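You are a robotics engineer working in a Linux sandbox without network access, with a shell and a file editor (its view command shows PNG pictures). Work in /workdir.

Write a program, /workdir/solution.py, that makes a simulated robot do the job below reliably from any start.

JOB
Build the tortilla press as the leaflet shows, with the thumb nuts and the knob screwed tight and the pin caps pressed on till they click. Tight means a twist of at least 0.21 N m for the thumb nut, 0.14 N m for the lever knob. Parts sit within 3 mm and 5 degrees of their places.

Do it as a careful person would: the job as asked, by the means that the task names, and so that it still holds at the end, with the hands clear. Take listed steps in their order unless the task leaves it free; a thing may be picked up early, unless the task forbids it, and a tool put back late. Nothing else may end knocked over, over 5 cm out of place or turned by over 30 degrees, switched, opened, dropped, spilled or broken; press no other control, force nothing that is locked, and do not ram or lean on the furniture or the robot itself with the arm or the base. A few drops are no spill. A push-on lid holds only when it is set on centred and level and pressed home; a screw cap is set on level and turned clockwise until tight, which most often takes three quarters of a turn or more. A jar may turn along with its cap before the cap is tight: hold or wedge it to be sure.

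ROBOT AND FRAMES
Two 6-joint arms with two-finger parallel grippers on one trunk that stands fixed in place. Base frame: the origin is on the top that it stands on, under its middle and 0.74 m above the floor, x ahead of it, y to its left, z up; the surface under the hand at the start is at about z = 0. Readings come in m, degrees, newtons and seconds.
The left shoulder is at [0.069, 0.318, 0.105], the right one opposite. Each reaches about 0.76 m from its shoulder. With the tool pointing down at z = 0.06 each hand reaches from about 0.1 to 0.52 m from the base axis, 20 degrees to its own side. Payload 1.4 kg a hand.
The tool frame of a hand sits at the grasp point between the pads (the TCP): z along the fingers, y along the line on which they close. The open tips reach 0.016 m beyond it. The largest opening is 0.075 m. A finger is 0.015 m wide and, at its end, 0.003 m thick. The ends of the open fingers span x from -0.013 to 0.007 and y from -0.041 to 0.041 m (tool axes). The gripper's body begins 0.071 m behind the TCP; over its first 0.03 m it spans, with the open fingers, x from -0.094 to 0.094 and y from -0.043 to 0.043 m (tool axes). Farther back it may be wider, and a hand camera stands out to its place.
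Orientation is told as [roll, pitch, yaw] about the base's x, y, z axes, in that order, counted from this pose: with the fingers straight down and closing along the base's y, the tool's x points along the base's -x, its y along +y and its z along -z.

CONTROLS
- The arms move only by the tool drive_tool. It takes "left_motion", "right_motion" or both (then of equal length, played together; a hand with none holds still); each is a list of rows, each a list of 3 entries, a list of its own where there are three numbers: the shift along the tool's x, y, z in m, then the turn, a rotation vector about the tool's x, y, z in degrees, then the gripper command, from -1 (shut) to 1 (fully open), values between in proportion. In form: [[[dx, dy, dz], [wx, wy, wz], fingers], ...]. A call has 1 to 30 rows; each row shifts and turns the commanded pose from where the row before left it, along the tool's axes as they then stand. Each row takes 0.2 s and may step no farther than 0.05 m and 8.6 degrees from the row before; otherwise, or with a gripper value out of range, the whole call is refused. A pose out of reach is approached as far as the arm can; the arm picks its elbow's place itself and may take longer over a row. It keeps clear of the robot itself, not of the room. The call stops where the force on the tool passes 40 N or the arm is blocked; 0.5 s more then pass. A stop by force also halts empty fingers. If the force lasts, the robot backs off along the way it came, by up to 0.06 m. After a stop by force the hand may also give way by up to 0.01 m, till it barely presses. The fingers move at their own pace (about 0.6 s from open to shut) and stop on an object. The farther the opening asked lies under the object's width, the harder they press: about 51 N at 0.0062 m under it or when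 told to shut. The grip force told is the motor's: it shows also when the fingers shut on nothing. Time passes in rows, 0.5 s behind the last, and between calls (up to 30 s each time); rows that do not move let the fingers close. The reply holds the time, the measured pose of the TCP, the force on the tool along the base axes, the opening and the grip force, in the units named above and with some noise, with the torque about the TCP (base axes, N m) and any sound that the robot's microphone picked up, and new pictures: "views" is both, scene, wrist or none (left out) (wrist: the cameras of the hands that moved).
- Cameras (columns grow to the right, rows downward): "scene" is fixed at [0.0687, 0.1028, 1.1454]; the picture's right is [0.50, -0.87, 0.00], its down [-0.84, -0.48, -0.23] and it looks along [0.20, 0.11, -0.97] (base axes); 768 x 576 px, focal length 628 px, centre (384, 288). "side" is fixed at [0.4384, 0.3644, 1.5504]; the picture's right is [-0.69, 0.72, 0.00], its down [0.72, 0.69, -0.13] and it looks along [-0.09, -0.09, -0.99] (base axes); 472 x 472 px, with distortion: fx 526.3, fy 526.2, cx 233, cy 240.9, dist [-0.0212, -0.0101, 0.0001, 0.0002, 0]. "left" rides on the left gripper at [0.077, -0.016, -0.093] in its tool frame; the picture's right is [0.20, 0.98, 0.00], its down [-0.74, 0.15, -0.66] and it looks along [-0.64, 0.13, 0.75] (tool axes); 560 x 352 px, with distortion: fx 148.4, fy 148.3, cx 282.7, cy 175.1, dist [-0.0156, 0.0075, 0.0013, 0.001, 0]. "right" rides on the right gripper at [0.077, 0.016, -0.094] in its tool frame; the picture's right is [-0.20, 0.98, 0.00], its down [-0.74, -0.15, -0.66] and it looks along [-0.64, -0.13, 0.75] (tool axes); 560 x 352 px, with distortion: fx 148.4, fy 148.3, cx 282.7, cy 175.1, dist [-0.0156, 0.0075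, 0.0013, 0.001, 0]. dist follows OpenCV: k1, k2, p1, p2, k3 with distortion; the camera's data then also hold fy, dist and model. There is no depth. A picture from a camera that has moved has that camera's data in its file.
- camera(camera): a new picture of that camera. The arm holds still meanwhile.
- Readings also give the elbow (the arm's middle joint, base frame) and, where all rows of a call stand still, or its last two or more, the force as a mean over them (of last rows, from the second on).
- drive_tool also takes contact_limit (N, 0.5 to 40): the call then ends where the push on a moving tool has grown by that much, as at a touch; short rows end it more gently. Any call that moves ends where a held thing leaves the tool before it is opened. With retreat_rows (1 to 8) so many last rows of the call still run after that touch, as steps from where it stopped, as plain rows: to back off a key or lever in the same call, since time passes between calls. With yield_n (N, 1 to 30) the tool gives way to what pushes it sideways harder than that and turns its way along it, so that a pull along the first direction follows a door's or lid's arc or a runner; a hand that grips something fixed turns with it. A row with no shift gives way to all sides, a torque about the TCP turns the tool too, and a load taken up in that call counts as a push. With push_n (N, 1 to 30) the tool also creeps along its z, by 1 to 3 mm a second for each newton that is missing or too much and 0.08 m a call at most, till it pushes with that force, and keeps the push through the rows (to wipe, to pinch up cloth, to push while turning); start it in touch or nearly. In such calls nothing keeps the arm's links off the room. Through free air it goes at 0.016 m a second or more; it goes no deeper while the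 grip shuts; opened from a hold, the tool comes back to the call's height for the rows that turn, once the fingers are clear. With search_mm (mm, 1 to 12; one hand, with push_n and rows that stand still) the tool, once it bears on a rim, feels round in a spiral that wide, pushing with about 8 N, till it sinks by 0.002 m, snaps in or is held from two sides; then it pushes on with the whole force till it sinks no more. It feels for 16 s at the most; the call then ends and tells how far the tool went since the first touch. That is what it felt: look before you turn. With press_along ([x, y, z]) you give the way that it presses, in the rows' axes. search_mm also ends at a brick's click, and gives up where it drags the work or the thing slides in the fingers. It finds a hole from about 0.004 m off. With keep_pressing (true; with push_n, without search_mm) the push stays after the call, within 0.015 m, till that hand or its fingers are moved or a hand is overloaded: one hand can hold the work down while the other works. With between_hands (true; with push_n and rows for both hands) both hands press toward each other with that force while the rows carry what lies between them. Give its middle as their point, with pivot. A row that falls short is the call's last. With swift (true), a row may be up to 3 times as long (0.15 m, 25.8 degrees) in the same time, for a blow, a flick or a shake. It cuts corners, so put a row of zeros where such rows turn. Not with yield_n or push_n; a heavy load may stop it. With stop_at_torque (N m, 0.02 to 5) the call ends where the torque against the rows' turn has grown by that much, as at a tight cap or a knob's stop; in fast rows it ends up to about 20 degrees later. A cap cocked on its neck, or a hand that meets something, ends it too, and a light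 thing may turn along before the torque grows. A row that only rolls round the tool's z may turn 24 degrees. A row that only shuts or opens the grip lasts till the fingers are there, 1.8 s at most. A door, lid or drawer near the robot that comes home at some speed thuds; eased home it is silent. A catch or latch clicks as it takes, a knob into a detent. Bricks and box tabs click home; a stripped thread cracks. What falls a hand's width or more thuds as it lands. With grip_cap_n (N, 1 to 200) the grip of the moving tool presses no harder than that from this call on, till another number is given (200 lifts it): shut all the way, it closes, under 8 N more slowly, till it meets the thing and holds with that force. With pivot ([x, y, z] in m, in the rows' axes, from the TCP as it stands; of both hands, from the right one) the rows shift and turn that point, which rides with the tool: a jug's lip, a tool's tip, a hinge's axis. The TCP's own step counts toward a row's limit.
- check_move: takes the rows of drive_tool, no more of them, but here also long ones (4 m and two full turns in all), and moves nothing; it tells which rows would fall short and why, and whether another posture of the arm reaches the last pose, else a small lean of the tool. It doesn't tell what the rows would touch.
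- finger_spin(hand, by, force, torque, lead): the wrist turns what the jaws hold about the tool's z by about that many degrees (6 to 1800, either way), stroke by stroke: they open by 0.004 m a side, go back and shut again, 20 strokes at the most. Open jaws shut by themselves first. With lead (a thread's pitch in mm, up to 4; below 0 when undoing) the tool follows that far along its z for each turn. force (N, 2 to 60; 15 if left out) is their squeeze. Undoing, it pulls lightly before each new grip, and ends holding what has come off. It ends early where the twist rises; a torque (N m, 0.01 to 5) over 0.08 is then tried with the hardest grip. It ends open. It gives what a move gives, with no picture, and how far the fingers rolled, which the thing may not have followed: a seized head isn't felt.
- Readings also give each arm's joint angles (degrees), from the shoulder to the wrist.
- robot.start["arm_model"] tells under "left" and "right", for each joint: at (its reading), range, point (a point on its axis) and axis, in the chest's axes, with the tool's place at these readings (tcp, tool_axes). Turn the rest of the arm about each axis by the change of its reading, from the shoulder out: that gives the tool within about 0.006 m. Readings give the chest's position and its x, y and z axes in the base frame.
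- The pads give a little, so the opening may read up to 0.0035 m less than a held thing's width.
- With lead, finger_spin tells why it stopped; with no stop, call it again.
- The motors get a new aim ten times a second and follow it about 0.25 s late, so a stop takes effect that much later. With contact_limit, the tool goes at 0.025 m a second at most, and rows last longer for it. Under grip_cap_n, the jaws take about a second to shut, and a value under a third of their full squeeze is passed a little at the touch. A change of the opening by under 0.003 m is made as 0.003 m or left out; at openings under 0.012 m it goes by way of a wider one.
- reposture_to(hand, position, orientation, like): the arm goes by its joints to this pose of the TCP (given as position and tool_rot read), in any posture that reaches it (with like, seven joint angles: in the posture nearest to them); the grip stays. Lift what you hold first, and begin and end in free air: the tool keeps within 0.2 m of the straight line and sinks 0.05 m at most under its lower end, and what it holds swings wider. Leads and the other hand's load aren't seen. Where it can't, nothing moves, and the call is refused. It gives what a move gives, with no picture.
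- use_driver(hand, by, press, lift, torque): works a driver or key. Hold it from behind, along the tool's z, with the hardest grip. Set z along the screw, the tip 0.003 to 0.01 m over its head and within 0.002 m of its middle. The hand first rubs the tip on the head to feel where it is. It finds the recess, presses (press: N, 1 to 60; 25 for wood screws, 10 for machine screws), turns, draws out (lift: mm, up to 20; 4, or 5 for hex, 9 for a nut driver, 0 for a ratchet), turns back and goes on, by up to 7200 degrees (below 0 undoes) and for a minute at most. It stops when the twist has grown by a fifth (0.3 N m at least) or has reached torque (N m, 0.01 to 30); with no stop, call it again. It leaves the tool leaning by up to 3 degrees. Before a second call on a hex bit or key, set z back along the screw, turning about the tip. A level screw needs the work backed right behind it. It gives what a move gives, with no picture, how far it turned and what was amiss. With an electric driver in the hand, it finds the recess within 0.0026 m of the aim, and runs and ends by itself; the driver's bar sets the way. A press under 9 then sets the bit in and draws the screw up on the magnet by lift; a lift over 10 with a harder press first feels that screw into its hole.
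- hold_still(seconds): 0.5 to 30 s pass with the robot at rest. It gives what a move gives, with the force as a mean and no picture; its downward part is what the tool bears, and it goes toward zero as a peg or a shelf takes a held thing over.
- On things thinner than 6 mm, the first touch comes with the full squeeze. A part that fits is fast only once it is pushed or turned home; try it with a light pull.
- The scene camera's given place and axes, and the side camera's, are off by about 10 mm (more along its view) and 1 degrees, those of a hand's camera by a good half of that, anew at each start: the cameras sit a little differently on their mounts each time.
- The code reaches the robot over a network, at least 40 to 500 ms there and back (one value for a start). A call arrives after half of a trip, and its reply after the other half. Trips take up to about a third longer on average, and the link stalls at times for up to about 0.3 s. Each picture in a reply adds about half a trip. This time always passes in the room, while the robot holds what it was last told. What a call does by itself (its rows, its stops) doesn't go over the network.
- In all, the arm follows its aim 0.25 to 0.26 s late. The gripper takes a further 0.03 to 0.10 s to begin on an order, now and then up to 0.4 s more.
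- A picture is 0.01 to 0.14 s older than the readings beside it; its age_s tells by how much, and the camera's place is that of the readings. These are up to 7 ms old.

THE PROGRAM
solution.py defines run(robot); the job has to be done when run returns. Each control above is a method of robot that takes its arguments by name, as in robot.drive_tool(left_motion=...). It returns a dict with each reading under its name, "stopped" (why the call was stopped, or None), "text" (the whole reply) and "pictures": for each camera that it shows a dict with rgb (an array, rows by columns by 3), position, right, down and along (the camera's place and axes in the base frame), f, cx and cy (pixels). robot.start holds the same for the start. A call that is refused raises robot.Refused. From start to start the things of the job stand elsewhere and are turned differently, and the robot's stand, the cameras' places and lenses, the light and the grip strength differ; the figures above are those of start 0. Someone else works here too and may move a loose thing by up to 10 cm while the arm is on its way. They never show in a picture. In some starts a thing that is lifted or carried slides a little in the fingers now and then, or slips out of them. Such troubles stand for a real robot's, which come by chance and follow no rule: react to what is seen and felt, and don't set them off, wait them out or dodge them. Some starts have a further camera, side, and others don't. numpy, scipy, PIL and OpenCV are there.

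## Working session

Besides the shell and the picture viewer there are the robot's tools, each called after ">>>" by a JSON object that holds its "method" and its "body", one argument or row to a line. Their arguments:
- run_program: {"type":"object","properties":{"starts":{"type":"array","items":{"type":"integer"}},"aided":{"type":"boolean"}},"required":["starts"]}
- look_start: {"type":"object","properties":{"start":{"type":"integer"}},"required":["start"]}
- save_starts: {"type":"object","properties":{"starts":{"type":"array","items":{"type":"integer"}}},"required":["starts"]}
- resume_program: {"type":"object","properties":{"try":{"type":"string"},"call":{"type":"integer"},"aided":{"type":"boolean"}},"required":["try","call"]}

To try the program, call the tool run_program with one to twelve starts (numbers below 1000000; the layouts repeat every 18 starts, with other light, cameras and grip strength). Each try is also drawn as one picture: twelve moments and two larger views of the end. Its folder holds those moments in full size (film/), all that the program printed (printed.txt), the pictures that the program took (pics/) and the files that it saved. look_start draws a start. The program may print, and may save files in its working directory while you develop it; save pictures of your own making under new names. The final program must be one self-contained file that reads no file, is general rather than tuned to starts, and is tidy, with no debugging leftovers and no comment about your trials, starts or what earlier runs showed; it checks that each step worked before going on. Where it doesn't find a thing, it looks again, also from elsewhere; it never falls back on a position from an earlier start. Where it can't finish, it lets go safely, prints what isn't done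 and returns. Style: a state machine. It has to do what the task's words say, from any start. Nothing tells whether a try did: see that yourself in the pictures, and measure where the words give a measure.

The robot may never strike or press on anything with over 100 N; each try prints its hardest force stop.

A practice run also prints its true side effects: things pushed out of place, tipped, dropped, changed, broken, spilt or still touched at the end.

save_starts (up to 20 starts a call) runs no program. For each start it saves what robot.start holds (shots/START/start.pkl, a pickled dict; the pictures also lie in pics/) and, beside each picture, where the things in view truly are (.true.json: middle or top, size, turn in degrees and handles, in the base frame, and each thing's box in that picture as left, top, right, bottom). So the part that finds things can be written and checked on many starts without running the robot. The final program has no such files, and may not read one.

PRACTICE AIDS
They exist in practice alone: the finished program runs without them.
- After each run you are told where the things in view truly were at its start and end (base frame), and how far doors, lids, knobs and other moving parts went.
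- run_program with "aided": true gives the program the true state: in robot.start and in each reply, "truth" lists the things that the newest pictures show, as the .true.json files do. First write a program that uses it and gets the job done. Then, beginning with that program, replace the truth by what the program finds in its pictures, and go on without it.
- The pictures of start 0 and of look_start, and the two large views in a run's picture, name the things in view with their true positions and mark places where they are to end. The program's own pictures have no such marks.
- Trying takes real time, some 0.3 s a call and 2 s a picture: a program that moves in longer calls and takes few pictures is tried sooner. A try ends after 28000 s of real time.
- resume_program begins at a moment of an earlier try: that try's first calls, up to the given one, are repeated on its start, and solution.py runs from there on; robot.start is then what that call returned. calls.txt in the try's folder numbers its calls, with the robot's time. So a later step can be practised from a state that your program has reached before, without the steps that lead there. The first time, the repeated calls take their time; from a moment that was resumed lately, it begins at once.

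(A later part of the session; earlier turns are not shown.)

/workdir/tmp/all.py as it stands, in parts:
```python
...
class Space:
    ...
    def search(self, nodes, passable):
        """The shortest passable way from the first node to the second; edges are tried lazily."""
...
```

```bash
cd /workdir; cat dev/seg.sh; grep -a "CHECKPOINT\|TROUBLE\|STATE" runs/038_start46/log.txt | head -40; bash dev/seg.sh 038 46 144 185 330
```

```text
#!/bin/bash
# seg.sh RUN START from to [width] : log lines of calls from..to
awk -v a=$3 -v b=$4 '{c=substr($1,2)+0; if(c>=a&&c<=b) print}' /workdir/runs/$1_start$2/log.txt | grep -av "picture\|  row \|PLAN from" | sed "s/ M=[^]]*]//; s/'size': [^]]*], //; s/ head pan.*//; s/ [0-9]*s\]/]/; s/drive_tool //; s/  */ /g; s/\[ /[/g; s/'//g" | cut -c1-${5:-170}
[0 0s] STATE survey lever bracket
[54 140s] CHECKPOINT survey done=0
[54 140s] STATE choose lever bracket
[55 140s] STATE fetch lever bracket
[64 159s] STATE fit lever bracket
[87 220s] STATE tick_off lever bracket
[88 222s] CHECKPOINT tick_off done=1
[88 222s] STATE choose hinge bracket
[89 222s] STATE fetch hinge bracket
[100 250s] STATE fit hinge bracket
[119 298s] STATE tick_off hinge bracket
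[120 301s] CHECKPOINT tick_off done=2
[120 301s] STATE choose thumb nut 1
[121 301s] STATE fetch thumb nut 1
[130 322s] STATE fit thumb nut 1
[144 354s] CHECKPOINT fit done=2
[144 354s] STATE tighten thumb nut 1
[183 484s] TROUBLE the fingers closed to 0.0000 m on the nut
[183 484s] STATE recover thumb nut 1
[185 487s] STATE choose thumb nut 1
[186 487s] STATE fetch thumb nut 1
[198 515s] STATE fit thumb nut 1
[286 762s] TROUBLE the nut does not go into its place
[286 762s] STATE recover thumb nut 1
[289 763s] STATE set_down thumb nut 1
[290 767s] TROUBLE no free way for the right arm
[290 767s] STATE recover thumb nut 1
[293 768s] STATE set_down thumb nut 1
[293 768s] TROUBLE no free way for the right arm
[293 768s] STATE recover thumb nut 1
[296 772s] STATE set_down thumb nut 1
[296 772s] TROUBLE no free way for the right arm
[296 772s] STATE recover thumb nut 1
[299 775s] STATE set_down thumb nut 1
[299 775s] TROUBLE no free way for the right arm
[299 775s] STATE recover thumb nut 1
[302 779s] STATE set_down thumb nut 1
[302 779s] TROUBLE no free way for the right arm
[302 779s] STATE recover thumb nut 1
[305 783s] STATE set_down thumb nut 1
[144] hold_still {seconds: 0.5} 
[144] CHECKPOINT fit done=2
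[144] STATE tighten thumb nut 1
[145] r n=19 p=[242.28 -6.17 74.36] lag=[-1.42 0.68 -3.19] dq=[0.25 0.35 0. 0.18 0.14 0.23] F=[1.9, 3.9, 0.5] w=41.2/0.1 
[146] see base OK 0.59/1122 0.59/1128 0.59/1127 d [1.4 -0.4 0.4 0.1 -0.1 -0.1] sd [0.18 0.19 0.23 0.07 0.1 0.09] 0.58s
[146] see nut OK 0.41/79 d [0. 0. -0.1 -0. -0. -0. ] sd [0.23 0.23 0.32 0.21 0.22 0.14] 0.03s
[147] r n=14 p=[243.29 -5.64 73.06] lag=[0.32 0.24 -0.2 ] dq=[0.06 -0.08 -0.11 0.31 -0.12 -0.07] F=[-0.3, 1.7, 0.9] w=41.2/0.1 
[148] see nut OK 0.27/81 d [-0.7 0.5 0.1 -0. -0. 0.1] sd [0.29 0.27 0.35 0.21 0.22 0.15] 0.03s
[149] r n=2 p=[243.62 -6.57 62.86] lag=[-0.99 0.57 2.35] dq=[0.28 -0.53 -0.09 0.41 -0.14 0.05] F=[2.1, 4.4, 0.6] w=41.2/0.0 
[150] r n=14 p=[243.64 -7.15 57.17] lag=[-0.39 -0.43 -0.23] dq=[0.16 -0.21 0.15 0.15 -0.23 0.13] F=[-1.1, -0.4, 0.1] w=41.2/0.0 
[151] r n=10 p=[245.81 -6.73 57.76] lag=[-0.35 -0.81 0.83] dq=[0.12 -0.08 -0.15 0.64 -0.2 -0.12] F=[1.5, 3.6, 1.3] w=25.5/17.0 {swift: True, stop_at_torque: 0.25, grip_cap_n: 18} 
[152] r n=10 p=[245.47 -5.19 56.54] lag=[0.35 2.29 -0.94] dq=[0.04 0.36 -0.52 0.26 0.22 0.21] F=[3.2, 3.6, 0.1] w=40.6/0.0 {swift: True} 
[153] r n=10 p=[243.98 -7.12 56.08] lag=[-1.89 -1.35 -0.27] dq=[0.29 0.04 0.04 0.73 -0.27 -0.11] F=[0.3, -0.5, 0.6] w=25.8/14.2 {swift: True, stop_at_torque: 0.25, grip_cap_n: 18} 
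[154] r n=10 p=[245.38 -6.89 57.17] lag=[0.25 0.59 0.13] dq=[0.07 0.2 -0.46 0.6 -0.07 0.39] F=[2.1, 2.6, 1.2] w=40.6/0.1 {swift: True} 
[155] r n=10 p=[245.2 -6.81 56.76] lag=[-0.69 -1.05 0.7 ] dq=[0.2 -0.06 -0.13 0.7 -0.33 -0.16] F=[5.6, 4.7, 2.2] w=25.5/16.7 {swift: True, stop_at_torque: 0.25, grip_cap_n: 18} 
[156] r n=10 p=[245.02 -5.97 56.27] lag=[-0.05 1.49 -0.41] dq=[0.23 0.36 -0.53 0.51 -0.16 0.46] F=[2.1, 4.1, 1.1] w=40.6/0.2 {swift: True} 
[157] r n=10 p=[245.3 -6.99 56.4 ] lag=[-0.58 -1.25 0.76] dq=[0.27 0.24 -0.55 1.11 -0.47 -0.42] F=[3.1, 4.0, 0.8] w=25.5/16.7 {swift: True, stop_at_torque: 0.25, grip_cap_n: 18} 
[158] r n=10 p=[244.88 -6.68 55.3 ] lag=[-0.25 0.79 -1.05] dq=[0.12 0.17 -0.18 0.25 0.03 0.42] F=[2.3, 4.7, -0.3] w=40.6/0.1 {swift: True} 
[159] r n=10 p=[244.48 -6.48 55.5 ] lag=[-1.38 -0.75 0.22] dq=[0.38 0.2 -0.37 0.95 -0.43 -0.21] F=[4.4, 4.2, 0.1] w=25.8/13.7 {swift: True, stop_at_torque: 0.25, grip_cap_n: 18} 
[160] r n=10 p=[244.2 -4.76 55.61] lag=[-0.85 2.69 -0.38] dq=[0.34 0.36 -0.59 0.4 0.04 0.63] F=[2.4, 5.0, 0.6] w=40.6/0.0 {swift: True} 
[161] r n=10 p=[246.1 -6.41 55.43] lag=[0.22 -0.65 0.49] dq=[0.16 0.3 -0.63 0.98 -0.39 -0.22] F=[1.9, 2.0, 0.1] w=25.5/16.9 {swift: True, stop_at_torque: 0.25, grip_cap_n: 18} 
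[162] r n=10 p=[243.35 -6.66 56.44] lag=[-1.74 0.8 0.88] dq=[0.3 0.03 -0.48 0.81 0.15 0.71] F=[1.8, 2.1, 1.2] w=40.6/0.1 {swift: True} 
[163] r n=10 p=[245.1 -6.74 56.5 ] lag=[-0.78 -0.95 1.95] dq=[0.13 0.01 -0.47 1.1 -0.15 -0.15] F=[4.3, 4.9, 1.9] w=25.5/17.3 {swift: True, stop_at_torque: 0.25, grip_cap_n: 18} 
[164] r n=10 p=[243.87 -5.97 55.07] lag=[-1.24 1.5 -0.15] dq=[0.22 0.17 -0.45 0.53 0.25 0.61] F=[1.5, 1.3, 0.6] w=40.6/0.1 {swift: True} 
[165] r n=10 p=[245.71 -6.71 55.43] lag=[-0.18 -0.95 1.22] dq=[0.16 0.12 -0.52 1. -0.32 -0.31] F=[2.6, 3.5, 0.1] w=25.5/17.2 {swift: True, stop_at_torque: 0.25, grip_cap_n: 18} 
[166] r n=10 p=[245.83 -6. 55.54] lag=[0.66 1.5 0.71] dq=[-0.04 0.45 -0.99 0.9 0.15 0.67] F=[1.5, 2.9, 0.4] w=40.6/0.0 {swift: True} 
[167] r n=10 p=[244.48 -7.14 56.52] lag=[-1.38 -1.35 2.78] dq=[0.24 0.24 -0.91 1.71 -0.28 -0.19] F=[2.7, 5.4, 1.9] w=25.5/16.0 {swift: True, stop_at_torque: 0.25, grip_cap_n: 18} 
[168] r n=10 p=[244.89 -6.37 55.39] lag=[-0.24 1.1 0.98] dq=[0.08 0.36 -0.92 1.09 0.14 0.42] F=[2.3, 3.8, -0.6] w=40.6/0.0 {swift: True} 
[169] r n=10 p=[244.08 -7.64 55.75] lag=[-1.78 -1.85 2.35] dq=[0.25 0.02 -0.49 1.44 -0.36 0.03] F=[-0.9, -0.6, 0.0] w=25.5/16.7 {swift: True, stop_at_torque: 0.25, grip_cap_n: 18} 
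[170] r n=10 p=[244.61 -7.08 55.06] lag=[-0.54 0.4 0.94] dq=[0.08 0.05 -0.52 0.81 0.14 0.49] F=[2.6, 4.8, -0.3] w=40.6/0.1 {swift: True} 
[171] r n=10 p=[245.2 -6.86 54.97] lag=[-0.68 -1.05 1.91] dq=[0.1 0.1 -0.57 1.2 -0.11 -0.19] F=[4.8, 5.3, 2.3] w=25.5/17.4 {swift: True, stop_at_torque: 0.25, grip_cap_n: 18} 
[172] r n=10 p=[244.04 -5.46 55.32] lag=[-1.04 2. 1.61] dq=[0.31 0.34 -1.03 1.09 0.07 0.93] F=[1.7, 4.2, 0.4] w=40.6/0.0 {swift: True} 
[173] r n=10 p=[245.48 -6.3 55.07] lag=[-0.37 -0.54 2.38] dq=[0.25 0.4 -1.15 1.62 -0.39 -0.25] F=[2.0, 2.2, 1.4] w=25.5/16.7 {swift: True, stop_at_torque: 0.25, grip_cap_n: 18} 
[174] r n=10 p=[245.27 -5.78 55.03] lag=[0.17 1.7 1.67] dq=[0.15 0.39 -1.08 1.08 -0.04 0.77] F=[2.2, 4.2, 1.4] w=40.6/0.1 {swift: True} 
[175] r n=10 p=[244.29 -7.19 55.36] lag=[-1.57 -1.44 2.94] dq=[0.32 -0.28 -0.28 1.15 -0.47 0.04] F=[0.8, 1.3, 0.6] w=25.5/16.5 {swift: True, stop_at_torque: 0.25, grip_cap_n: 18} 
[176] r n=10 p=[244.59 -6.48 55.43] lag=[-0.53 1. 2.44] dq=[0.16 0.13 -0.96 1.2 0.06 0.78] F=[-2.2, -2.4, 0.6] w=40.6/0.1 {swift: True} 
[177] r n=10 p=[244.89 -6.79 55.52] lag=[-0.97 -1.04 3.41] dq=[0.27 -0.38 -0.32 1.05 -0.46 0.11] F=[3.2, 4.7, 3.5] w=25.5/16.9 {swift: True, stop_at_torque: 0.25, grip_cap_n: 18} 
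[178] r n=10 p=[247.21 -5.92 53.44] lag=[1.97 1.6 0.8 ] dq=[-0.28 0.58 -1.22 0.98 0.24 0.52] F=[1.8, 5.0, 1.4] w=40.6/0.1 {swift: True} 
[179] r n=10 p=[243.78 -7.34 53.69] lag=[-2.07 -1.54 2.17] dq=[0.31 0.25 -0.74 1.66 -0.31 -0.13] F=[-2.1, -2.6, 0.3] w=25.5/16.9 {swift: True, stop_at_torque: 0.25, grip_cap_n: 18} 
[180] r n=10 p=[244.89 -5.37 53.52] lag=[-0.23 2.11 1.27] dq=[0.15 0.43 -1.1 1.04 0.16 0.76] F=[1.3, 5.0, 0.2] w=40.6/0.0 {swift: True} 
[181] r n=10 p=[245.18 -6.31 53.77] lag=[-0.67 -0.54 2.54] dq=[0.25 0.31 -1.04 1.58 -0.34 -0.06] F=[3.6, 4.1, 1.6] w=25.5/16.9 {swift: True, stop_at_torque: 0.25, grip_cap_n: 18} 
[182] r n=10 p=[244.46 -5.36 53.22] lag=[-0.63 2.11 1.33] dq=[0.25 0.41 -1.06 1.04 0.06 0.87] F=[1.5, 3.0, 0.2] w=40.6/0.1 {swift: True} 
[183] r n=10 p=[261.49 2. 50.57] lag=[15.53 7.36 -1.6 ] dq=[-0.21 -0.16 -1.02 -2.49 -1.87 -0.18] F=[0.0, -2.1, -1.2] w=0.0/0.1 {swift: True, stop_at_torque: 0.25, grip_cap_n: 18} stopped in row 10 (right hand): the held thing left the tool; the commanded pose is now the measured one
[183] FORGET nut [245.29 -7.25 43.81]
[183] TROUBLE the fingers closed to 0.0000 m on the nut
[183] STATE recover thumb nut 1
[184] r n=4 p=[264.09 3.31 50.31] lag=[2.6 1.3 -0.4] dq=[-0.03 -0.1 -0.11 -0.24 -0.25 0.17] F=[-0.7, 0.5, 0.0] w=8.1/0.1 
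[185] r n=6 p=[267.27 5.16 82.5 ] lag=[0.74 0.67 -2.7 ] dq=[0.12 0.08 0.28 -0.26 -0.22 0.09] F=[-0.1, -1.6, -0.7] w=8.1/0.1 
[185] STATE choose thumb nut 1
```

```bash
cd /workdir; cat src/s07_grips.py; grep -n "def plan_strokes" -A45 src/s10_plan.py
```

```text
# ---------------------------------------------------------------------------------------------
# How each kind of part is gripped, lies and goes into its place
# ---------------------------------------------------------------------------------------------

Grip = namedtuple("Grip", "pose cost")
CLEARANCE = 0.006


class Handling(namedtuple("Handling", "widths grips turns seat_turns way travel marks")):
    """A part goes in against its way, from travel off, which is CLEARANCE before it could touch.

    turns leave its shape as it is, seat_turns its fit. widths are those that its grips close on,
    marks the points that have to meet (both in mm).
    """

    @property
    def width(self):
        return max(self.widths) * MM

    @property
    def keys(self):
        return np.array(self.marks) * MM

    @property
    def weights(self):
        return 1 - 0.7 * np.abs(self.way)


def at(x=0, y=0, z=0):
    return shift(x * MM, y * MM, z * MM)


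def pinch(point, leans, depth, yaw=0, tilt=0, cost=0.0):
    """Grips that close along y turned by yaw and tilt, with point (mm) that far beyond the TCP."""
    return [Grip(at(*point) @ turn(2, yaw) @ turn(0, tilt) @ turn(1, lean) @ DOWN @ at(z=-depth), cost + (lean / 45) ** 2)
            for lean in leans]


def squared(grip):
    """A slightly tilted grip as it is once the fingers have turned the part flat against them."""
    closing, point = grip[:3, 1], apply(grip, PINCH)
    R = Rotation.from_rotvec(np.cross(closing, unit(closing * (1, 1, 0))) * (abs(closing[2]) < 0.5)).as_matrix()
    return pose(R, point - R @ point) @ grip


def both_ways(point, leans, depth, yaw=0, **options):
    return pinch(point, leans, depth, yaw, **options) + pinch(point, leans, depth, yaw + 180, **options)


def low_pinch(point, depth, **options):
    """Grips on a flat part: those that lean far stand higher, to keep the fingers off the table."""
    return pinch(point, FINE_LEANS, depth, **options) + pinch(np.add(point, (0, 0, 2)), (-54, -45, 45), depth, **options)


LEANS = range(-60, 46, 15)
FINE_LEANS = range(-36, 37, 9)
ONCE, TWICE, ALL_ROUND = turn(2, [0]), turn(2, [0, 180]), turn(2, np.arange(0, 360, 15))
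EIGHT_FLATS, ANY_ROLL = turn(1, np.arange(0, 360, 45)), turn(1, np.arange(0, 360, 15))
HANDLING = {
    "fork": Handling((37.4, 27.6), pinch((0, 0, 75), LEANS, 2) + pinch((0, 0, 56), (-90, -75, -60), 2)
                     + both_ways((0, 16.8, 78), LEANS, 2, yaw=90, cost=3),
                     TWICE, TWICE, Z, 0.021, [(0, FORK_STUD_Y, 0), (0, -FORK_STUD_Y, 0)]),
    "hinge": Handling((37.4, 27.6), pinch((0, 0, 33), LEANS, 2) + both_ways((0, 16.8, 36), LEANS, 2, yaw=90, cost=3),
                      TWICE, TWICE, Z, 0.021, [(0, HINGE_STUD_Y, 0), (0, -HINGE_STUD_Y, 0)]),
    "plate": Handling([28], [grip for x, cost in ((7.5, 0), (-4, 1), (-15, 2.5))
                              for grip in both_ways((x, 0, 34), range(-60, 43, 6), 3, cost=cost)],
                      ONCE, ONCE, Z, 0.037, [(PLATE_HOLE_X, 0, 20), (PEGS_X, 0, 0)]),
    "lever": Handling([28], [grip for x in (0, -30, 30, -60, 60, -85)
                              for grip in both_ways((x, 0, 12), LEANS, 8, cost=(x / 50) ** 2)],
                      ONCE, ONCE, Z, 0.03, [(LEVER_HOLE_X, 0, 0), (LEVER_STUD_X, 0, 0)]),
    "pad": Handling([28], [grip for x in (0, -26, 26) for grip in low_pinch((x, 0, 11), 10, cost=abs(x) / 20)]
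                    + [grip for x in (0, -26, 26) for tilt in (-14, 14)
                       for grip in pinch((x, 0, 14), FINE_LEANS, 10, tilt=tilt, cost=5 + abs(x) / 20)],
                    TWICE, TWICE, Z, 0.018, [(25, 0, 0), (-25, 0, 0)]),
    "nut": Handling([27], low_pinch((0, 0, 11), 10.5), ALL_ROUND, ALL_ROUND, Z, 0.017, [(0, 0, 0)]),
    "knob": Handling([35], pinch((0, 0, 23), LEANS, 6), ALL_ROUND, ALL_ROUND, Z, 0.017, [(0, 0, 0)]),
    "pin": Handling([21.4], both_ways((0, 10.5, 0), FINE_LEANS, 10.5, yaw=90),
                    EIGHT_FLATS, ANY_ROLL, Y, 0.059, [(0, -SHANK, 0)]),
    "cap": Handling([21.9], both_ways((0, -2, 0), FINE_LEANS, 10.5, yaw=90),
                    EIGHT_FLATS, ANY_ROLL, -Y, 0.0215, [(0, CAP_HALF, 0)]),
}

SCREWED, SWIVELLING, WATCHED = ("nut", "knob"), ("plate", "lever"), ("plate", "lever", "pin")
HOLDS = {"pin": both_ways((0, 10.5, 0), range(-90, 91, 15), 10.5, yaw=90),
         "cap": both_ways((0, -2, 0), range(-90, 91, 15), 10.5, yaw=90)}

MASSES = {"plate": 0.53, "fork": 0.32, "hinge": 0.27, "lever": 0.12, "nut": 0.055, "pin": 0.05,
          "pad": 0.04, "knob": 0.03, "cap": 0.01}
# How far a part may sit from its place, as deviations in mm and degrees.
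PLAY = {"fork": ((0.5, 0.5, 0.1), (0.1, 0.1, 0.4)), "hinge": ((0.5, 0.5, 0.1), (0.1, 0.1, 0.4)),
        "plate": ((1, 1.5, 0.1), (0.1, 0.1, 1)), "lever": ((1, 1.5, 0.3), (0.3, 0.3, 1)),
        "pad": ((0.6, 0.6, 0.1), (0.1, 0.1, 1)), "nut": (0.3, 0.2), "knob": (0.3, 0.2),
        "pin": ((0.5, 1.5, 0.5), (1, 30, 1)), "cap": ((0.5, 1.5, 0.5), (1, 30, 1))}
CENTRES_OF_MASS = {"plate": (0.0075, 0, 0.015), "fork": (0, 0, 0.026), "hinge": (0, 0, 0.01)}


def spiral(step, axis=2, yaw=0.0):
    """Poses spread evenly (step in mm) across an axis, ever farther out and turned a little to and fro."""
    angles = np.arange(1, 11) * 137.5
    arms = np.outer(step * MM * np.sqrt(np.arange(1, 11)), X)
    return raised(turn(2, yaw * np.sin(angles * 2 * DEG)), 1, (turn(axis, angles)[:, :3, :3] @ arms[..., None])[..., 0])


# Where to try next, from its supposed place, when a part has come down on a rim.
SIDEWAYS = np.array([at(y=side * y) for y in (1.2, 2.4, 3.6, 4.8) for side in (1, -1)])
TAPS = {"plate": SIDEWAYS, "lever": SIDEWAYS, "fork": spiral(1.1, yaw=0.9), "hinge": spiral(1.1, yaw=0.8),
        "pad": spiral(1.1, yaw=1.5), "nut": spiral(0.9), "knob": spiral(0.9),
        "pin": spiral(1.6, 1), "cap": spiral(1.6, 1)}


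# The leaflet's steps: each part with its place on a part that is already there.
Step = namedtuple("Step", "name kind anchor seat")
LEAFLET = [
    Step("lever bracket", "fork", "base", at(FORK_X, 0, BOARD_TOP)),
    Step("hinge bracket", "hinge", "base", at(HINGE_X, 0, BOARD_TOP)),
    *(Step(f"thumb nut {n}", "nut", "base", at(x, y, BOARD_TOP + FOOT)) for n, (x, y) in enumerate(STUDS, 1)),
    Step("plate", "plate", "base", at(0, 0, BOARD_TOP)),
    Step("hinge pin", "pin", "hinge bracket", at(0, EAR_OUTSIDE, HINGE_HOLE_Z)),
    Step("hinge cap", "cap", "hinge bracket", at(0, -EAR_OUTSIDE - CAP_HALF, HINGE_HOLE_Z)),
    Step("wear pad", "pad", "plate", at(PEGS_X, 0, RIB_TOP)),
    Step("lever", "lever", "base", at(FORK_X - LEVER_HOLE_X, 0, BOARD_TOP + RIB_TOP + PAD_TOP)),
    Step("lever pin", "pin", "lever bracket", at(0, EAR_OUTSIDE, FORK_HOLE_Z)),
    Step("lever cap", "cap", "lever bracket", at(0, -EAR_OUTSIDE - CAP_HALF, FORK_HOLE_Z)),
    Step("knob", "knob", "lever", at(LEVER_STUD_X, 0, LEVER_TOP)),
]


def grip_poses(kind):
    return np.array([grip.pose for grip in HANDLING[kind].grips])


def grip_costs(kind):
    return np.array([grip.cost for grip in HANDLING[kind].grips])


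186:    def plan_strokes(self, thing, T):
187-        """The hand and grip that can turn a part at its seat T farthest in one stroke."""
188-        plans = []
189-        for arm in self.arms:
190-            axes, grips = T @ turn(2, -np.arange(0, 360, STROKE_STEP)), grip_poses(thing.kind)
191-            space = self.room(arm, HANDLING[thing.kind].width + WIDE, [thing])
192-            poses = axes @ grips[:, None]
193-            costs = space.rate(poses, Z, 0.02)
194-            costs[np.isfinite(costs)] += 3 * (space.zone_gap(arm.solve(poses[np.isfinite(costs)])) < 0.02)
195-            for limit, extra in ((2.6, 0), (6, 10)):
196-                runs = np.stack([np.roll(costs < limit, -k, 1) for k in range(len(axes))], -1).cumprod(-1).sum(-1)
197-                for grip, run, cost in zip(grips, runs, grip_costs(thing.kind)):
198-                    sweep = min(run.max() - 1, 15) * STROKE_STEP
199-                    if sweep > 0:
200-                        start = (run.argmax() + (run.max() - 1 - sweep // STROKE_STEP) // 2) % len(axes)
201-                        plans.append(Strokes(200 / sweep + cost + extra, arm, axes[start], grip, sweep))
202-        if not plans:
203-            raise Trouble(f"no hand can turn the {thing.kind}")
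204-        return min(plans, key=lambda plan: plan.cost)
205-
206-
```

```bash
cd /workdir; cat > dev/scr.py <<'E'
# scr.py RUN_startS ... : digest of every tighten
import sys,re
for r in sys.argv[1:]:
    print('==',r); rows=[];on=False
    for l in open(f'/workdir/runs/{r}/log.txt',errors='ignore'):
        if 'STATE tighten' in l: on=True; rows=[]; head=l.strip()
        elif on and ('TROUBLE' in l or 'SCREWED' in l):
            on=False; cl=[x for x in rows if x[0]<100]; fl=[x for x in rows if x[0]>100]
            print(head.split(']')[0][1:].split()[0],head.split('tighten')[1],'|',l.split(']',1)[1].strip()[:50],'| clutch',len(cl),'z',cl and (cl[0][1],cl[-1][1]),'lagz',[x[2] for x in cl[-3:]],'Mz',[x[3] for x in cl[-3:]],'st',[x[4] for x in cl[-1:]],'| full',[(x[3],x[4],x[5]) for x in fl])
        elif on and 'grip_cap_n' in l and 'stop_at_torque' in l:
            g=lambda k:[float(v) for v in re.search(k+r'=\[([^]]*)\]',l).group(1).replace(',',' ').split()]
            m=re.search(r'stopped in row (\d+)[^:]*: (\w+ \w+ ?\w*)',l)
            rows.append((int(re.search(r"'grip_cap_n': (\d+)",l).group(1)),g('p')[2],g('lag')[2],g('M')[2],m and m.group(1)+m.group(2)[4:9],float(re.search(r' w=([\d.]+)',l).group(1))))
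E
python dev/scr.py 038_start{45,46,47,48,49,50,51,52,53} | cut -c1-260 | head -70; ls runs | grep 035
```

```text
== 038_start45
146  thumb nut 1 | TROUBLE the nut does not get tight | clutch 22 z (58.8, 52.23) lagz [1.88, -0.19, -0.06] Mz [0.09, 0.19, 0.05] st ['7torqu'] | full [(0.07, None, 26.5), (0.05, None, 26.5), (0.09, None, 25.2), (0.08, None, 25.2), (0.0, None, 25.8), (0.07, No
212  thumb nut 1 | TROUBLE the fingers closed to 0.0136 m on the nut | clutch 1 z (61.86, 61.86) lagz [5.6] Mz [0.03] st ['8held '] | full []
669  thumb nut 1 | SCREWED left 84 3.02 | clutch 3 z (49.76, 51.35) lagz [-2.45, -2.63, 9.8] Mz [0.17, 0.16, 0.0] st ['5torqu'] | full [(0.19, '4torqu', 25.8)]
720  thumb nut 2 | TROUBLE the fingers closed to 0.0071 m on the nut | clutch 15 z (57.32, 45.76) lagz [1.36, 0.1, -13.33] Mz [0.08, 0.19, 0.06] st ['7held '] | full []
== 038_start46
144  thumb nut 1 | TROUBLE the fingers closed to 0.0000 m on the nut | clutch 17 z (57.76, 50.57) lagz [2.17, 2.54, -1.6] Mz [0.08, 0.09, -0.04] st ['10held '] | full []
== 038_start47
115  thumb nut 1 | SCREWED left 120 2.03 | clutch 20 z (55.4, 51.89) lagz [1.19, 2.41, 4.81] Mz [0.09, 0.14, 0.01] st ['4torqu'] | full [(0.01, '9torqu', 25.8)]
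190  thumb nut 2 | SCREWED left 156 1.44 | clutch 15 z (55.81, 52.99) lagz [2.19, 2.13, -2.46] Mz [0.12, -0.03, -0.06] st ['6torqu'] | full [(-0.03, '5torqu', 24.8)]
263  thumb nut 3 | SCREWED left 180 1.15 | clutch 13 z (56.75, 52.6) lagz [-0.38, 0.02, 1.38] Mz [0.04, 0.05, -0.06] st ['4torqu'] | full [(-0.05, '4torqu', 25.2)]
326  thumb nut 4 | TROUBLE the fingers closed to 0.0003 m on the nut | clutch 13 z (56.32, 58.31) lagz [-0.92, 1.08, 6.88] Mz [0.02, 0.11, 0.0] st ['12held '] | full []
== 038_start48
149  thumb nut 1 | SCREWED right 132 1.56 | clutch 17 z (56.67, 48.06) lagz [-2.73, -3.87, -2.11] Mz [0.08, 0.08, -0.06] st ['9torqu'] | full [(-0.04, '4torqu', 25.0)]
222  thumb nut 2 | SCREWED left 84 2.42 | clutch 27 z (57.01, 49.84) lagz [-1.45, -0.42, -1.19] Mz [0.08, 0.08, 0.02] st ['7torqu'] | full [(-0.03, '4torqu', 26.5)]
329  thumb nut 3 | TROUBLE the fingers closed to 0.0000 m on the nut | clutch 17 z (56.62, 58.71) lagz [2.08, 0.95, 6.32] Mz [0.09, 0.09, 0.05] st ['8held '] | full []
== 038_start49
127  thumb nut 1 | SCREWED right 108 1.85 | clutch 21 z (57.29, 53.12) lagz [1.4, 1.69, 1.54] Mz [0.05, 0.04, -0.05] st ['8torqu'] | full [(-0.05, '4torqu', 27.0)]
221  thumb nut 2 | SCREWED left 132 1.56 | clutch 17 z (57.28, 53.64) lagz [2.5, 2.16, 2.88] Mz [0.07, 0.06, -0.01] st ['10torqu'] | full [(-0.07, '4torqu', 26.8)]
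311  thumb nut 3 | SCREWED left 180 1.15 | clutch 13 z (55.34, 49.3) lagz [-2.38, -2.09, -1.45] Mz [0.09, 0.07, 0.03] st ['4torqu'] | full [(-0.01, '4torqu', 25.1)]
382  thumb nut 4 | SCREWED right 180 1.15 | clutch 13 z (55.03, 54.57) lagz [2.92, 3.12, 3.18] Mz [0.07, 0.07, -0.06] st ['4torqu'] | full [(-0.06, '4torqu', 24.9)]
760  knob | SCREWED left 132 1.96 | clutch 17 z (147.2, 145.24) lagz [4.45, 4.01, 2.88] Mz [0.06, 0.03, -0.06] st ['5torqu'] | full [(-0.07, '4torqu', 33.6)]
== 038_start50
132  thumb nut 1 | SCREWED left 144 1.75 | clutch 17 z (56.15, 54.04) lagz [3.41, 2.59, -1.91] Mz [0.07, 0.12, -0.07] st ['5torqu'] | full [(0.02, '4torqu', 26.6)]
213  thumb nut 2 | SCREWED left 156 1.44 | clutch 15 z (56.6, 50.5) lagz [-0.35, -1.51, 5.5] Mz [0.05, -0.02, 0.05] st ['5torqu'] | full [(-0.02, '4torqu', 24.9)]
296  thumb nut 3 | SCREWED left 180 1.15 | clutch 14 z (56.61, 47.46) lagz [-4.04, -3.52, -3.72] Mz [-0.01, -0.03, 0.03] st ['7torqu'] | full [(-0.06, '4torqu', 25.2)]
386  thumb nut 4 | SCREWED left 180 1.15 | clutch 13 z (56.98, 47.53) lagz [-0.46, -1.56, -3.66] Mz [0.07, 0.06, -0.1] st ['5torqu'] | full [(-0.07, '4torqu', 25.2)]
828  knob | SCREWED left 132 1.96 | clutch 17 z (148.34, 142.79) lagz [1.52, 2.58, -0.55] Mz [0.03, 0.1, -0.25] st ['5torqu'] | full [(-0.06, '4torqu', 34.0)]
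== 038_start51
136  thumb nut 1 | SCREWED right 132 1.56 | clutch 17 z (56.89, 53.51) lagz [1.45, 1.32, -3.32] Mz [0.05, 0.1, 0.02] st ['5torqu'] | full [(0.04, '5torqu', 26.5)]
209  thumb nut 2 | TROUBLE the fingers closed to 0.0144 m on the nut | clutch 22 z (56.59, 49.87) lagz [-1.1, -0.33, -0.53] Mz [0.04, -0.03, -0.05] st ['8torqu'] | full []
410  thumb nut 2 | SCREWED right 72 3.14 | clutch 1 z (54.22, 54.22) lagz [-1.92] Mz [-0.02] st ['5torqu'] | full [(-0.04, '4torqu', 26.1)]
446  thumb nut 3 | SCREWED left 180 1.15 | clutch 13 z (57.18, 50.94) lagz [0.77, 1.26, 0.57] Mz [0.01, 0.09, 0.02] st ['4torqu'] | full [(-0.02, '7torqu', 25.4)]
== 038_start52
101  thumb nut 1 | SCREWED right 132 1.56 | clutch 17 z (56.78, 53.36) lagz [2.98, 1.45, -0.09] Mz [0.1, 0.08, 0.06] st ['7torqu'] | full [(0.08, '5torqu', 25.5)]
172  thumb nut 2 | TROUBLE the fingers closed to 0.0080 m on the nut | clutch 27 z (58.55, 57.05) lagz [7.23, 7.36, 6.48] Mz [0.09, 0.07, 0.06] st ['7held '] | full []
813  thumb nut 2 | SCREWED right 72 3.42 | clutch 1 z (51.88, 51.88) lagz [1.29] Mz [-0.02] st ['4torqu'] | full [(0.0, '4torqu', 25.9)]
825  thumb nut 2 | SCREWED right 60 4.33 | clutch 1 z (52.88, 52.88) lagz [-1.26] Mz [-0.12] st ['5torqu'] | full [(-0.08, '4torqu', 25.5)]
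880  thumb nut 3 | TROUBLE the fingers closed to 0.0000 m on the nut | clutch 19 z (61.74, 61.22) lagz [4.19, 6.62, 11.85] Mz [0.03, 0.05, 0.03] st ['9held '] | full []
== 038_start53
118  thumb nut 1 | TROUBLE the fingers closed to 0.0000 m on the nut | clutch 17 z (56.07, 46.88) lagz [1.07, 2.04, -3.96] Mz [0.09, 0.33, 0.01] st ['11held '] | full []
530  thumb nut 1 | SCREWED left 96 2.72 | clutch 17 z (55.63, 53.99) lagz [2.26, 2.62, -0.11] Mz [0.02, 0.08, -0.17] st ['5torqu'] | full [(0.01, '20torqu', 27.0), (-0.05, '8torqu', 25.4)]
575  thumb nut 1 | SCREWED left 60 3.37 | clutch 33 z (58.15, 49.35) lagz [-2.56, -2.9, -2.64] Mz [0.12, 0.19, -0.05] st ['5torqu'] | full [(0.13, None, 27.0), (-0.01, '4torqu', 26.7)]
682  thumb nut 2 | SCREWED left 144 1.43 | clutch 16 z (57.13, 53.79) lagz [1.0, 1.5, 2.85] Mz [0.04, 0.08, 0.03] st ['11torqu'] | full [(0.04, '5torqu', 25.1)]
757  thumb nut 3 | SCREWED left 180 1.15 | clutch 13 z (57.17, 49.45) lagz [-3.0, -3.3, -1.51] Mz [0.05, 0.21, -0.05] st ['4torqu'] | full [(0.13, '4torqu', 25.4)]
035_start36
035_start37
035_start38
035_start39
035_start40
035_start41
035_start42
035_start43
035_start44
```

```bash
cd /workdir; f(){ awk -v a=$2 -v b=$3 '{c=substr($1,2)+0; if(c>=a&&c<=b) print}' runs/038_start$1/log.txt | grep -av "picture\|  row \|PLAN from" | sed "s/ head pan.*//; s/ [0-9]*s\]/]/; s/drive_tool //; s/  */ /g; s/\[ /[/g; s/'//g; s/{swift.*grip_cap_n//; s/{stop_at_torque//; s/dq=[^]]*] //; s/the commanded pose.*//; s/stopped in //" | cut -c1-170; }; echo 45; f 45 190 216; echo 47; f 47 352 357; echo 48; f 48 364 369; echo 51; f 51 255 260; echo 52; f 52 226 233; echo 53; f 53 153 158
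```

```text
45
[190] r n=7 p=[205.04 145.42 53.65] lag=[-0.52 -3.3 0.65] F=[-3.4, -10.1, 0.0] M=[0.16, 0.03, 0.12] w=25.5/15.0 : 18} 
[191] r n=7 p=[213.29 146.77 54.06] lag=[2.09 -0.89 0.28] F=[-1.4, -3.1, -2.0] M=[0.02, -0.1, -0.06] w=40.5/0.1 {swift: True} 
[192] r n=7 p=[204.83 145.93 54.63] lag=[-0.72 -2.81 1.88] F=[-3.0, -9.6, 0.1] M=[0.12, 0.06, 0.09] w=26.5/14.7 : 18} 
[193] r n=7 p=[212.62 146.22 50.95] lag=[1.4 -1.4 -2.59] F=[-1.6, -7.1, -2.0] M=[0.1, -0.06, -0.05] w=41.5/0.1 {swift: True} 
[194] r n=7 p=[205.56 145.7 52.34] lag=[-0.02 -3.01 -0.19] F=[-2.1, -6.4, -0.5] M=[-0.24, 0.07, 0.19] w=26.9/14.2 : 18} 
[195] r n=7 p=[213.69 146.34 53.17] lag=[2.5 -1.3 -0.16] F=[2.7, 7.3, 1.1] M=[-0.02, -0.07, -0.07] w=41.1/0.4 {swift: True} 
[196] r n=7 p=[205.19 145.41 52.23] lag=[-0.42 -3.32 -0.06] F=[0.1, -0.8, 0.1] M=[-0.01, 0.01, 0.05] w=27.5/15.1 : 18} row 7 (right hand): the torque grew by the amount a
[197] r n=7 p=[215.62 149.47 52.61] lag=[4.4 1.79 -0.43] F=[-2.8, -6.0, -2.3] M=[0.06, -0.1, -0.1] w=41.5/0.1 {swift: True} 
[198] r n=29 p=[205.2 146.33 54.04] lag=[-1.07 -2.11 1.98] F=[3.9, 7.5, 2.3] M=[-0.1, 0.28, 0.07] w=26.5/51.2 : 200} 
[199] r n=16 p=[204.46 146.66 53.06] lag=[-2.85 -1.57 1.13] F=[-4.2, -11.3, 0.0] M=[0.3, 0.11, 0.05] w=26.5/50.8 : 200} 
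[200] r n=7 p=[213.89 150.89 55.16] lag=[2.7 3.19 2.4 ] F=[2.6, 7.2, 2.6] M=[0.02, 0.03, -0.06] w=41.5/0.1 {swift: True} 
[201] r n=29 p=[205.01 145.83 54.05] lag=[-1.26 -2.61 2.21] F=[-1.0, -10.3, -0.6] M=[0.06, 0.32, 0.09] w=25.2/51.1 : 200} 
[202] r n=6 p=[212.7 149.48 54.58] lag=[1.5 1.78 1.96] F=[3.0, 9.0, 1.3] M=[-0.04, 0.02, -0.07] w=41.1/0.1 {swift: True} 
[203] r n=29 p=[204.51 145.12 53.96] lag=[-1.76 -3.31 2.27] F=[0.3, -3.8, 0.9] M=[-0.01, 0.2, 0.08] w=25.2/50.8 : 200} 
[204] r n=6 p=[211.42 150.44 54.24] lag=[0.2 2.78 1.81] F=[-1.0, -4.8, -2.2] M=[0.05, -0.05, -0.06] w=41.1/0.0 {swift: True} 
[205] r n=29 p=[206.68 147.88 53.59] lag=[0.44 -0.52 2.12] F=[-2.8, -9.6, -0.4] M=[0.02, -0.06, 0.0] w=25.8/51.0 : 200} 
[206] r n=6 p=[210.41 150.63 55.23] lag=[-0.79 2.97 2.97] F=[-1.9, -9.1, -2.4] M=[0.12, -0.04, -0.02] w=41.1/0.1 {swift: True} 
[207] r n=29 p=[205.25 149.16 55.24] lag=[-0.96 0.78 3.98] F=[-1.3, -5.4, -0.2] M=[0.15, 0.0, 0.07] w=26.9/51.0 : 200} 
[208] r n=6 p=[208.49 151.23 57.1 ] lag=[-2.69 3.57 5.02] F=[2.9, 7.2, 0.5] M=[0.06, 0.05, -0.06] w=40.8/0.1 {swift: True} 
[209] r n=29 p=[205.33 151.26 56.26] lag=[-0.86 2.88 5.23] F=[1.2, -0.4, -0.5] M=[-0.07, 0.18, 0.12] w=26.9/50.8 : 200} 
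[210] r n=16 p=[208.42 150.12 56.28] lag=[1.05 1.72 5.22] F=[-0.8, -0.3, -0.7] M=[0.03, -0.05, -0.04] w=26.9/50.5 : 200} row 14 (right hand): the torque grew by the amoun
[210] TROUBLE the nut does not get tight
[210] STATE recover thumb nut 1
[211] r n=4 p=[208.61 151.17 57.47] lag=[0.2 1. 1.2] F=[0.2, -1.0, -0.4] M=[-0.03, 0.0, -0.01] w=34.7/0.1 
[212] r n=6 p=[206.54 147.24 96.32] lag=[1.53 0.83 4.4 ] F=[-2.5, -6.3, -2.4] M=[0.02, -0.07, 0.0] w=34.7/0.0 
[212] STATE tighten thumb nut 1
[213] reposture_to r n=0 p=[206.87 147.33 96.02] lag=[1.22 0.46 2.09] F=[0.6, 0.7, 0.4] M=[-0.02, -0.03, -0.01] w=34.7/0.1 
[214] r n=30 p=[208.91 -529.16 329.63] lag=[-1.24 -0.89 -1.1 ] F=[0.2, 0.8, -4.4] M=[-0.1, -0.04, -0.01] w=34.7/0.0 
[215] r n=6 p=[103.83 -526.13 313.24] lag=[1.32 0.06 0.38] F=[3.1, 1.9, -2.5] M=[-0.07, 0.04, -0.08] w=34.7/0.0 
[216] l n=22 p=[209.04 156.93 73.92] lag=[1.24 2.63 -2.98] F=[-1.6, 1.4, -2.4] M=[0.06, -0.03, 0.03] w=41.5/0.1 
47
[352] l n=12 p=[469.1 79.77 51.18] lag=[-3.17 -6.46 -1.48] F=[-4.7, 2.4, -1.4] M=[-0.03, -0.03, -0.03] w=41.5/0.0 {swift: True} 
[353] l n=13 p=[477.1 95.19 50.84] lag=[1.67 3.06 -0.92] F=[3.3, -0.1, -0.1] M=[0.05, -0.02, 0.02] w=26.9/16.8 : 18} 
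[354] l n=12 p=[469.18 81.65 50.6 ] lag=[-3.07 -4.55 -1.59] F=[-1.4, 0.6, -0.2] M=[0.03, -0.07, -0.07] w=40.8/0.0 {swift: True} 
[355] l n=13 p=[476.51 94.29 52.34] lag=[1.07 2.17 1.08] F=[-3.3, 2.9, 0.4] M=[0.1, 0.05, 0.11] w=25.7/16.9 : 18} 
[356] l n=12 p=[467.99 79.4 49.97] lag=[-4.27 -6.85 -1.89] F=[9.6, -4.9, 1.1] M=[0.08, 0.01, -0.02] w=40.6/0.0 {swift: True} 
[357] l n=13 p=[478.12 113.57 58.31] lag=[3.07 22.07 6.88] F=[0.3, -0.1, 1.0] M=[0.08, 0.0, 0.0] w=0.3/0.1 : 18} row 12 (left hand): the held thing left the tool; 
[357] FORGET nut [473.74 88.98 43.45]
[357] TROUBLE the fingers closed to 0.0003 m on the nut
[357] STATE recover thumb nut 4
48
[364] l n=10 p=[458.26 20.68 53.28] lag=[3.84 3.38 1.45] F=[-6.4, 6.4, -2.2] M=[-0.09, 0.02, -0.05] w=41.0/0.1 {swift: True} 
[365] l n=10 p=[455.6 14.88 52.76] lag=[-1.17 -6.57 2.08] F=[-7.8, 2.7, 0.9] M=[0.02, 0.06, 0.09] w=25.5/15.6 : 18} 
[366] l n=10 p=[458.94 20.4 53.93] lag=[4.55 3.08 2.42] F=[-7.8, 7.2, -3.2] M=[-0.08, 0.01, -0.08] w=41.5/0.1 {swift: True} 
[367] l n=10 p=[456.5 14.84 51.24] lag=[-0.27 -6.57 0.95] F=[-10.7, 2.2, 0.3] M=[-0.04, -0.07, 0.09] w=25.5/16.4 : 18} 
[368] l n=10 p=[459.07 21. 52.99] lag=[4.65 3.67 1.89] F=[-7.2, 6.8, -2.2] M=[-0.06, -0.02, -0.03] w=40.5/0.1 {swift: True} 
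[369] l n=10 p=[464.22 9.43 58.71] lag=[8.24 -9.87 6.32] F=[-2.8, 0.1, -0.2] M=[-0.09, 0.0, 0.05] w=0.0/5.4 : 18} row 8 (left hand): the held thing left the tool; 
[369] FORGET nut [457.22 18.21 43.93]
[369] TROUBLE the fingers closed to 0.0000 m on the nut
[369] STATE recover thumb nut 3
51
[255] l n=8 p=[171.49 -78.58 49.99] lag=[-1.31 0.1 -2.31] F=[3.1, -7.6, 0.3] M=[0.07, 0.0, -0.06] w=40.6/0.0 {swift: True} 
[256] l n=9 p=[175.39 -77.99 50.24] lag=[-0.39 -0.24 -1.1 ] F=[1.4, -4.3, 2.1] M=[0.02, -0.02, 0.04] w=27.3/15.0 : 18} 
[257] l n=8 p=[169.87 -78.48 50.7 ] lag=[-2.91 0.2 -1.34] F=[3.5, -7.9, 0.7] M=[0.05, 0.09, -0.02] w=41.3/0.1 {swift: True} 
[258] l n=9 p=[174.36 -78.78 50.77] lag=[-1.39 -1.04 -0.33] F=[-0.1, 0.3, 0.2] M=[-0.07, -0.09, -0.03] w=26.1/15.4 : 18} 
[259] l n=8 p=[173.22 -78.49 48.68] lag=[0.39 0.2 -3.34] F=[3.8, -7.1, 0.7] M=[0.06, 0.08, -0.06] w=41.3/0.1 {swift: True} 
[260] l n=9 p=[169.78 -93.91 49.87] lag=[-6.09 -16.34 -0.53] F=[-2.1, 6.9, -0.1] M=[-0.08, 0.0, -0.05] w=14.4/0.5 : 18} row 8 (left hand): the torque grew by the amount a
[260] FORGET nut [174.1 -78.27 43.76]
[260] TROUBLE the fingers closed to 0.0144 m on the nut
[260] STATE recover thumb nut 2
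52
[226] l n=7 p=[230.2 -112.99 58.71] lag=[0.2 -1.88 6.1 ] F=[0.3, -1.6, 0.0] M=[0.0, 0.04, -0.07] w=40.9/0.0 {swift: True} 
[227] l n=7 p=[234.33 -111.03 57.9 ] lag=[-1.01 -1.01 6.2 ] F=[-3.0, 8.0, -0.7] M=[-0.14, -0.19, 0.06] w=26.9/15.3 : 18} 
[228] l n=7 p=[228.9 -112.76 59.15] lag=[-1.1 -1.68 6.83] F=[2.1, -3.4, 1.6] M=[0.03, -0.01, -0.08] w=40.9/0.0 {swift: True} 
[229] l n=7 p=[235.03 -110.67 58.75] lag=[-0.31 -0.61 7.23] F=[1.7, -2.7, 2.5] M=[-0.11, -0.16, 0.09] w=25.5/14.3 : 18} 
[230] l n=7 p=[229.99 -113.52 59.96] lag=[0.01 -2.37 7.86] F=[-1.7, 3.0, -0.7] M=[-0.03, 0.0, -0.02] w=41.3/0.0 {swift: True} 
[231] l n=7 p=[233.3 -112.15 58.6 ] lag=[-2.11 -2.1 7.36] F=[1.8, -6.7, 3.1] M=[0.14, 0.15, 0.07] w=25.2/15.5 : 18} 
[232] l n=7 p=[230.29 -113.39 59.44] lag=[0.31 -2.27 7.49] F=[0.7, -4.1, 1.2] M=[0.04, -0.05, -0.03] w=41.3/0.0 {swift: True} 
[233] l n=7 p=[220.31 -122.51 57.05] lag=[-15.31 -12.6 6.48] F=[-3.8, 7.1, -3.1] M=[-0.08, 0.04, 0.06] w=8.0/0.6 : 18} row 7 (left hand): the held thing left the tool; 
[233] FORGET nut [232.49 -111.7 43.89]
[233] TROUBLE the fingers closed to 0.0080 m on the nut
[233] STATE recover thumb nut 2
53
[153] l n=10 p=[240.8 308.18 52.63] lag=[0.58 1.75 1.32] F=[0.3, 2.6, 2.2] M=[-0.01, 0.02, -0.05] w=41.5/0.1 {swift: True} 
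[154] l n=11 p=[250.07 304.71 51.54] lag=[1.36 -0.04 1.07] F=[2.2, 0.2, -2.0] M=[-0.07, -0.08, 0.09] w=25.4/14.8 : 18} 
[155] l n=10 p=[240.61 308.48 52.36] lag=[0.38 2.05 1.39] F=[1.5, 3.0, 1.1] M=[0.02, -0.1, -0.01] w=41.5/0.1 {swift: True} 
[156] l n=11 p=[250.3 305.07 52.19] lag=[1.66 0.26 2.04] F=[4.1, 0.2, -0.4] M=[-0.11, 0.03, 0.33] w=25.7/14.7 : 18} 
[157] l n=10 p=[241.01 308.87 52.26] lag=[0.78 2.45 1.29] F=[0.5, -1.1, -0.5] M=[0.03, -0.04, 0.02] w=40.6/0.1 {swift: True} 
[158] l n=11 p=[268.1 309.97 46.88] lag=[19.36 5.06 -3.96] F=[-0.7, -0.4, 0.0] M=[-0.03, -0.05, 0.01] w=0.0/16.8 : 18} row 11 (left hand): the held thing left the tool; 
[158] FORGET nut [244.1 304.14 43.63]
[158] TROUBLE the fingers closed to 0.0000 m on the nut
[158] STATE recover thumb nut 1
```

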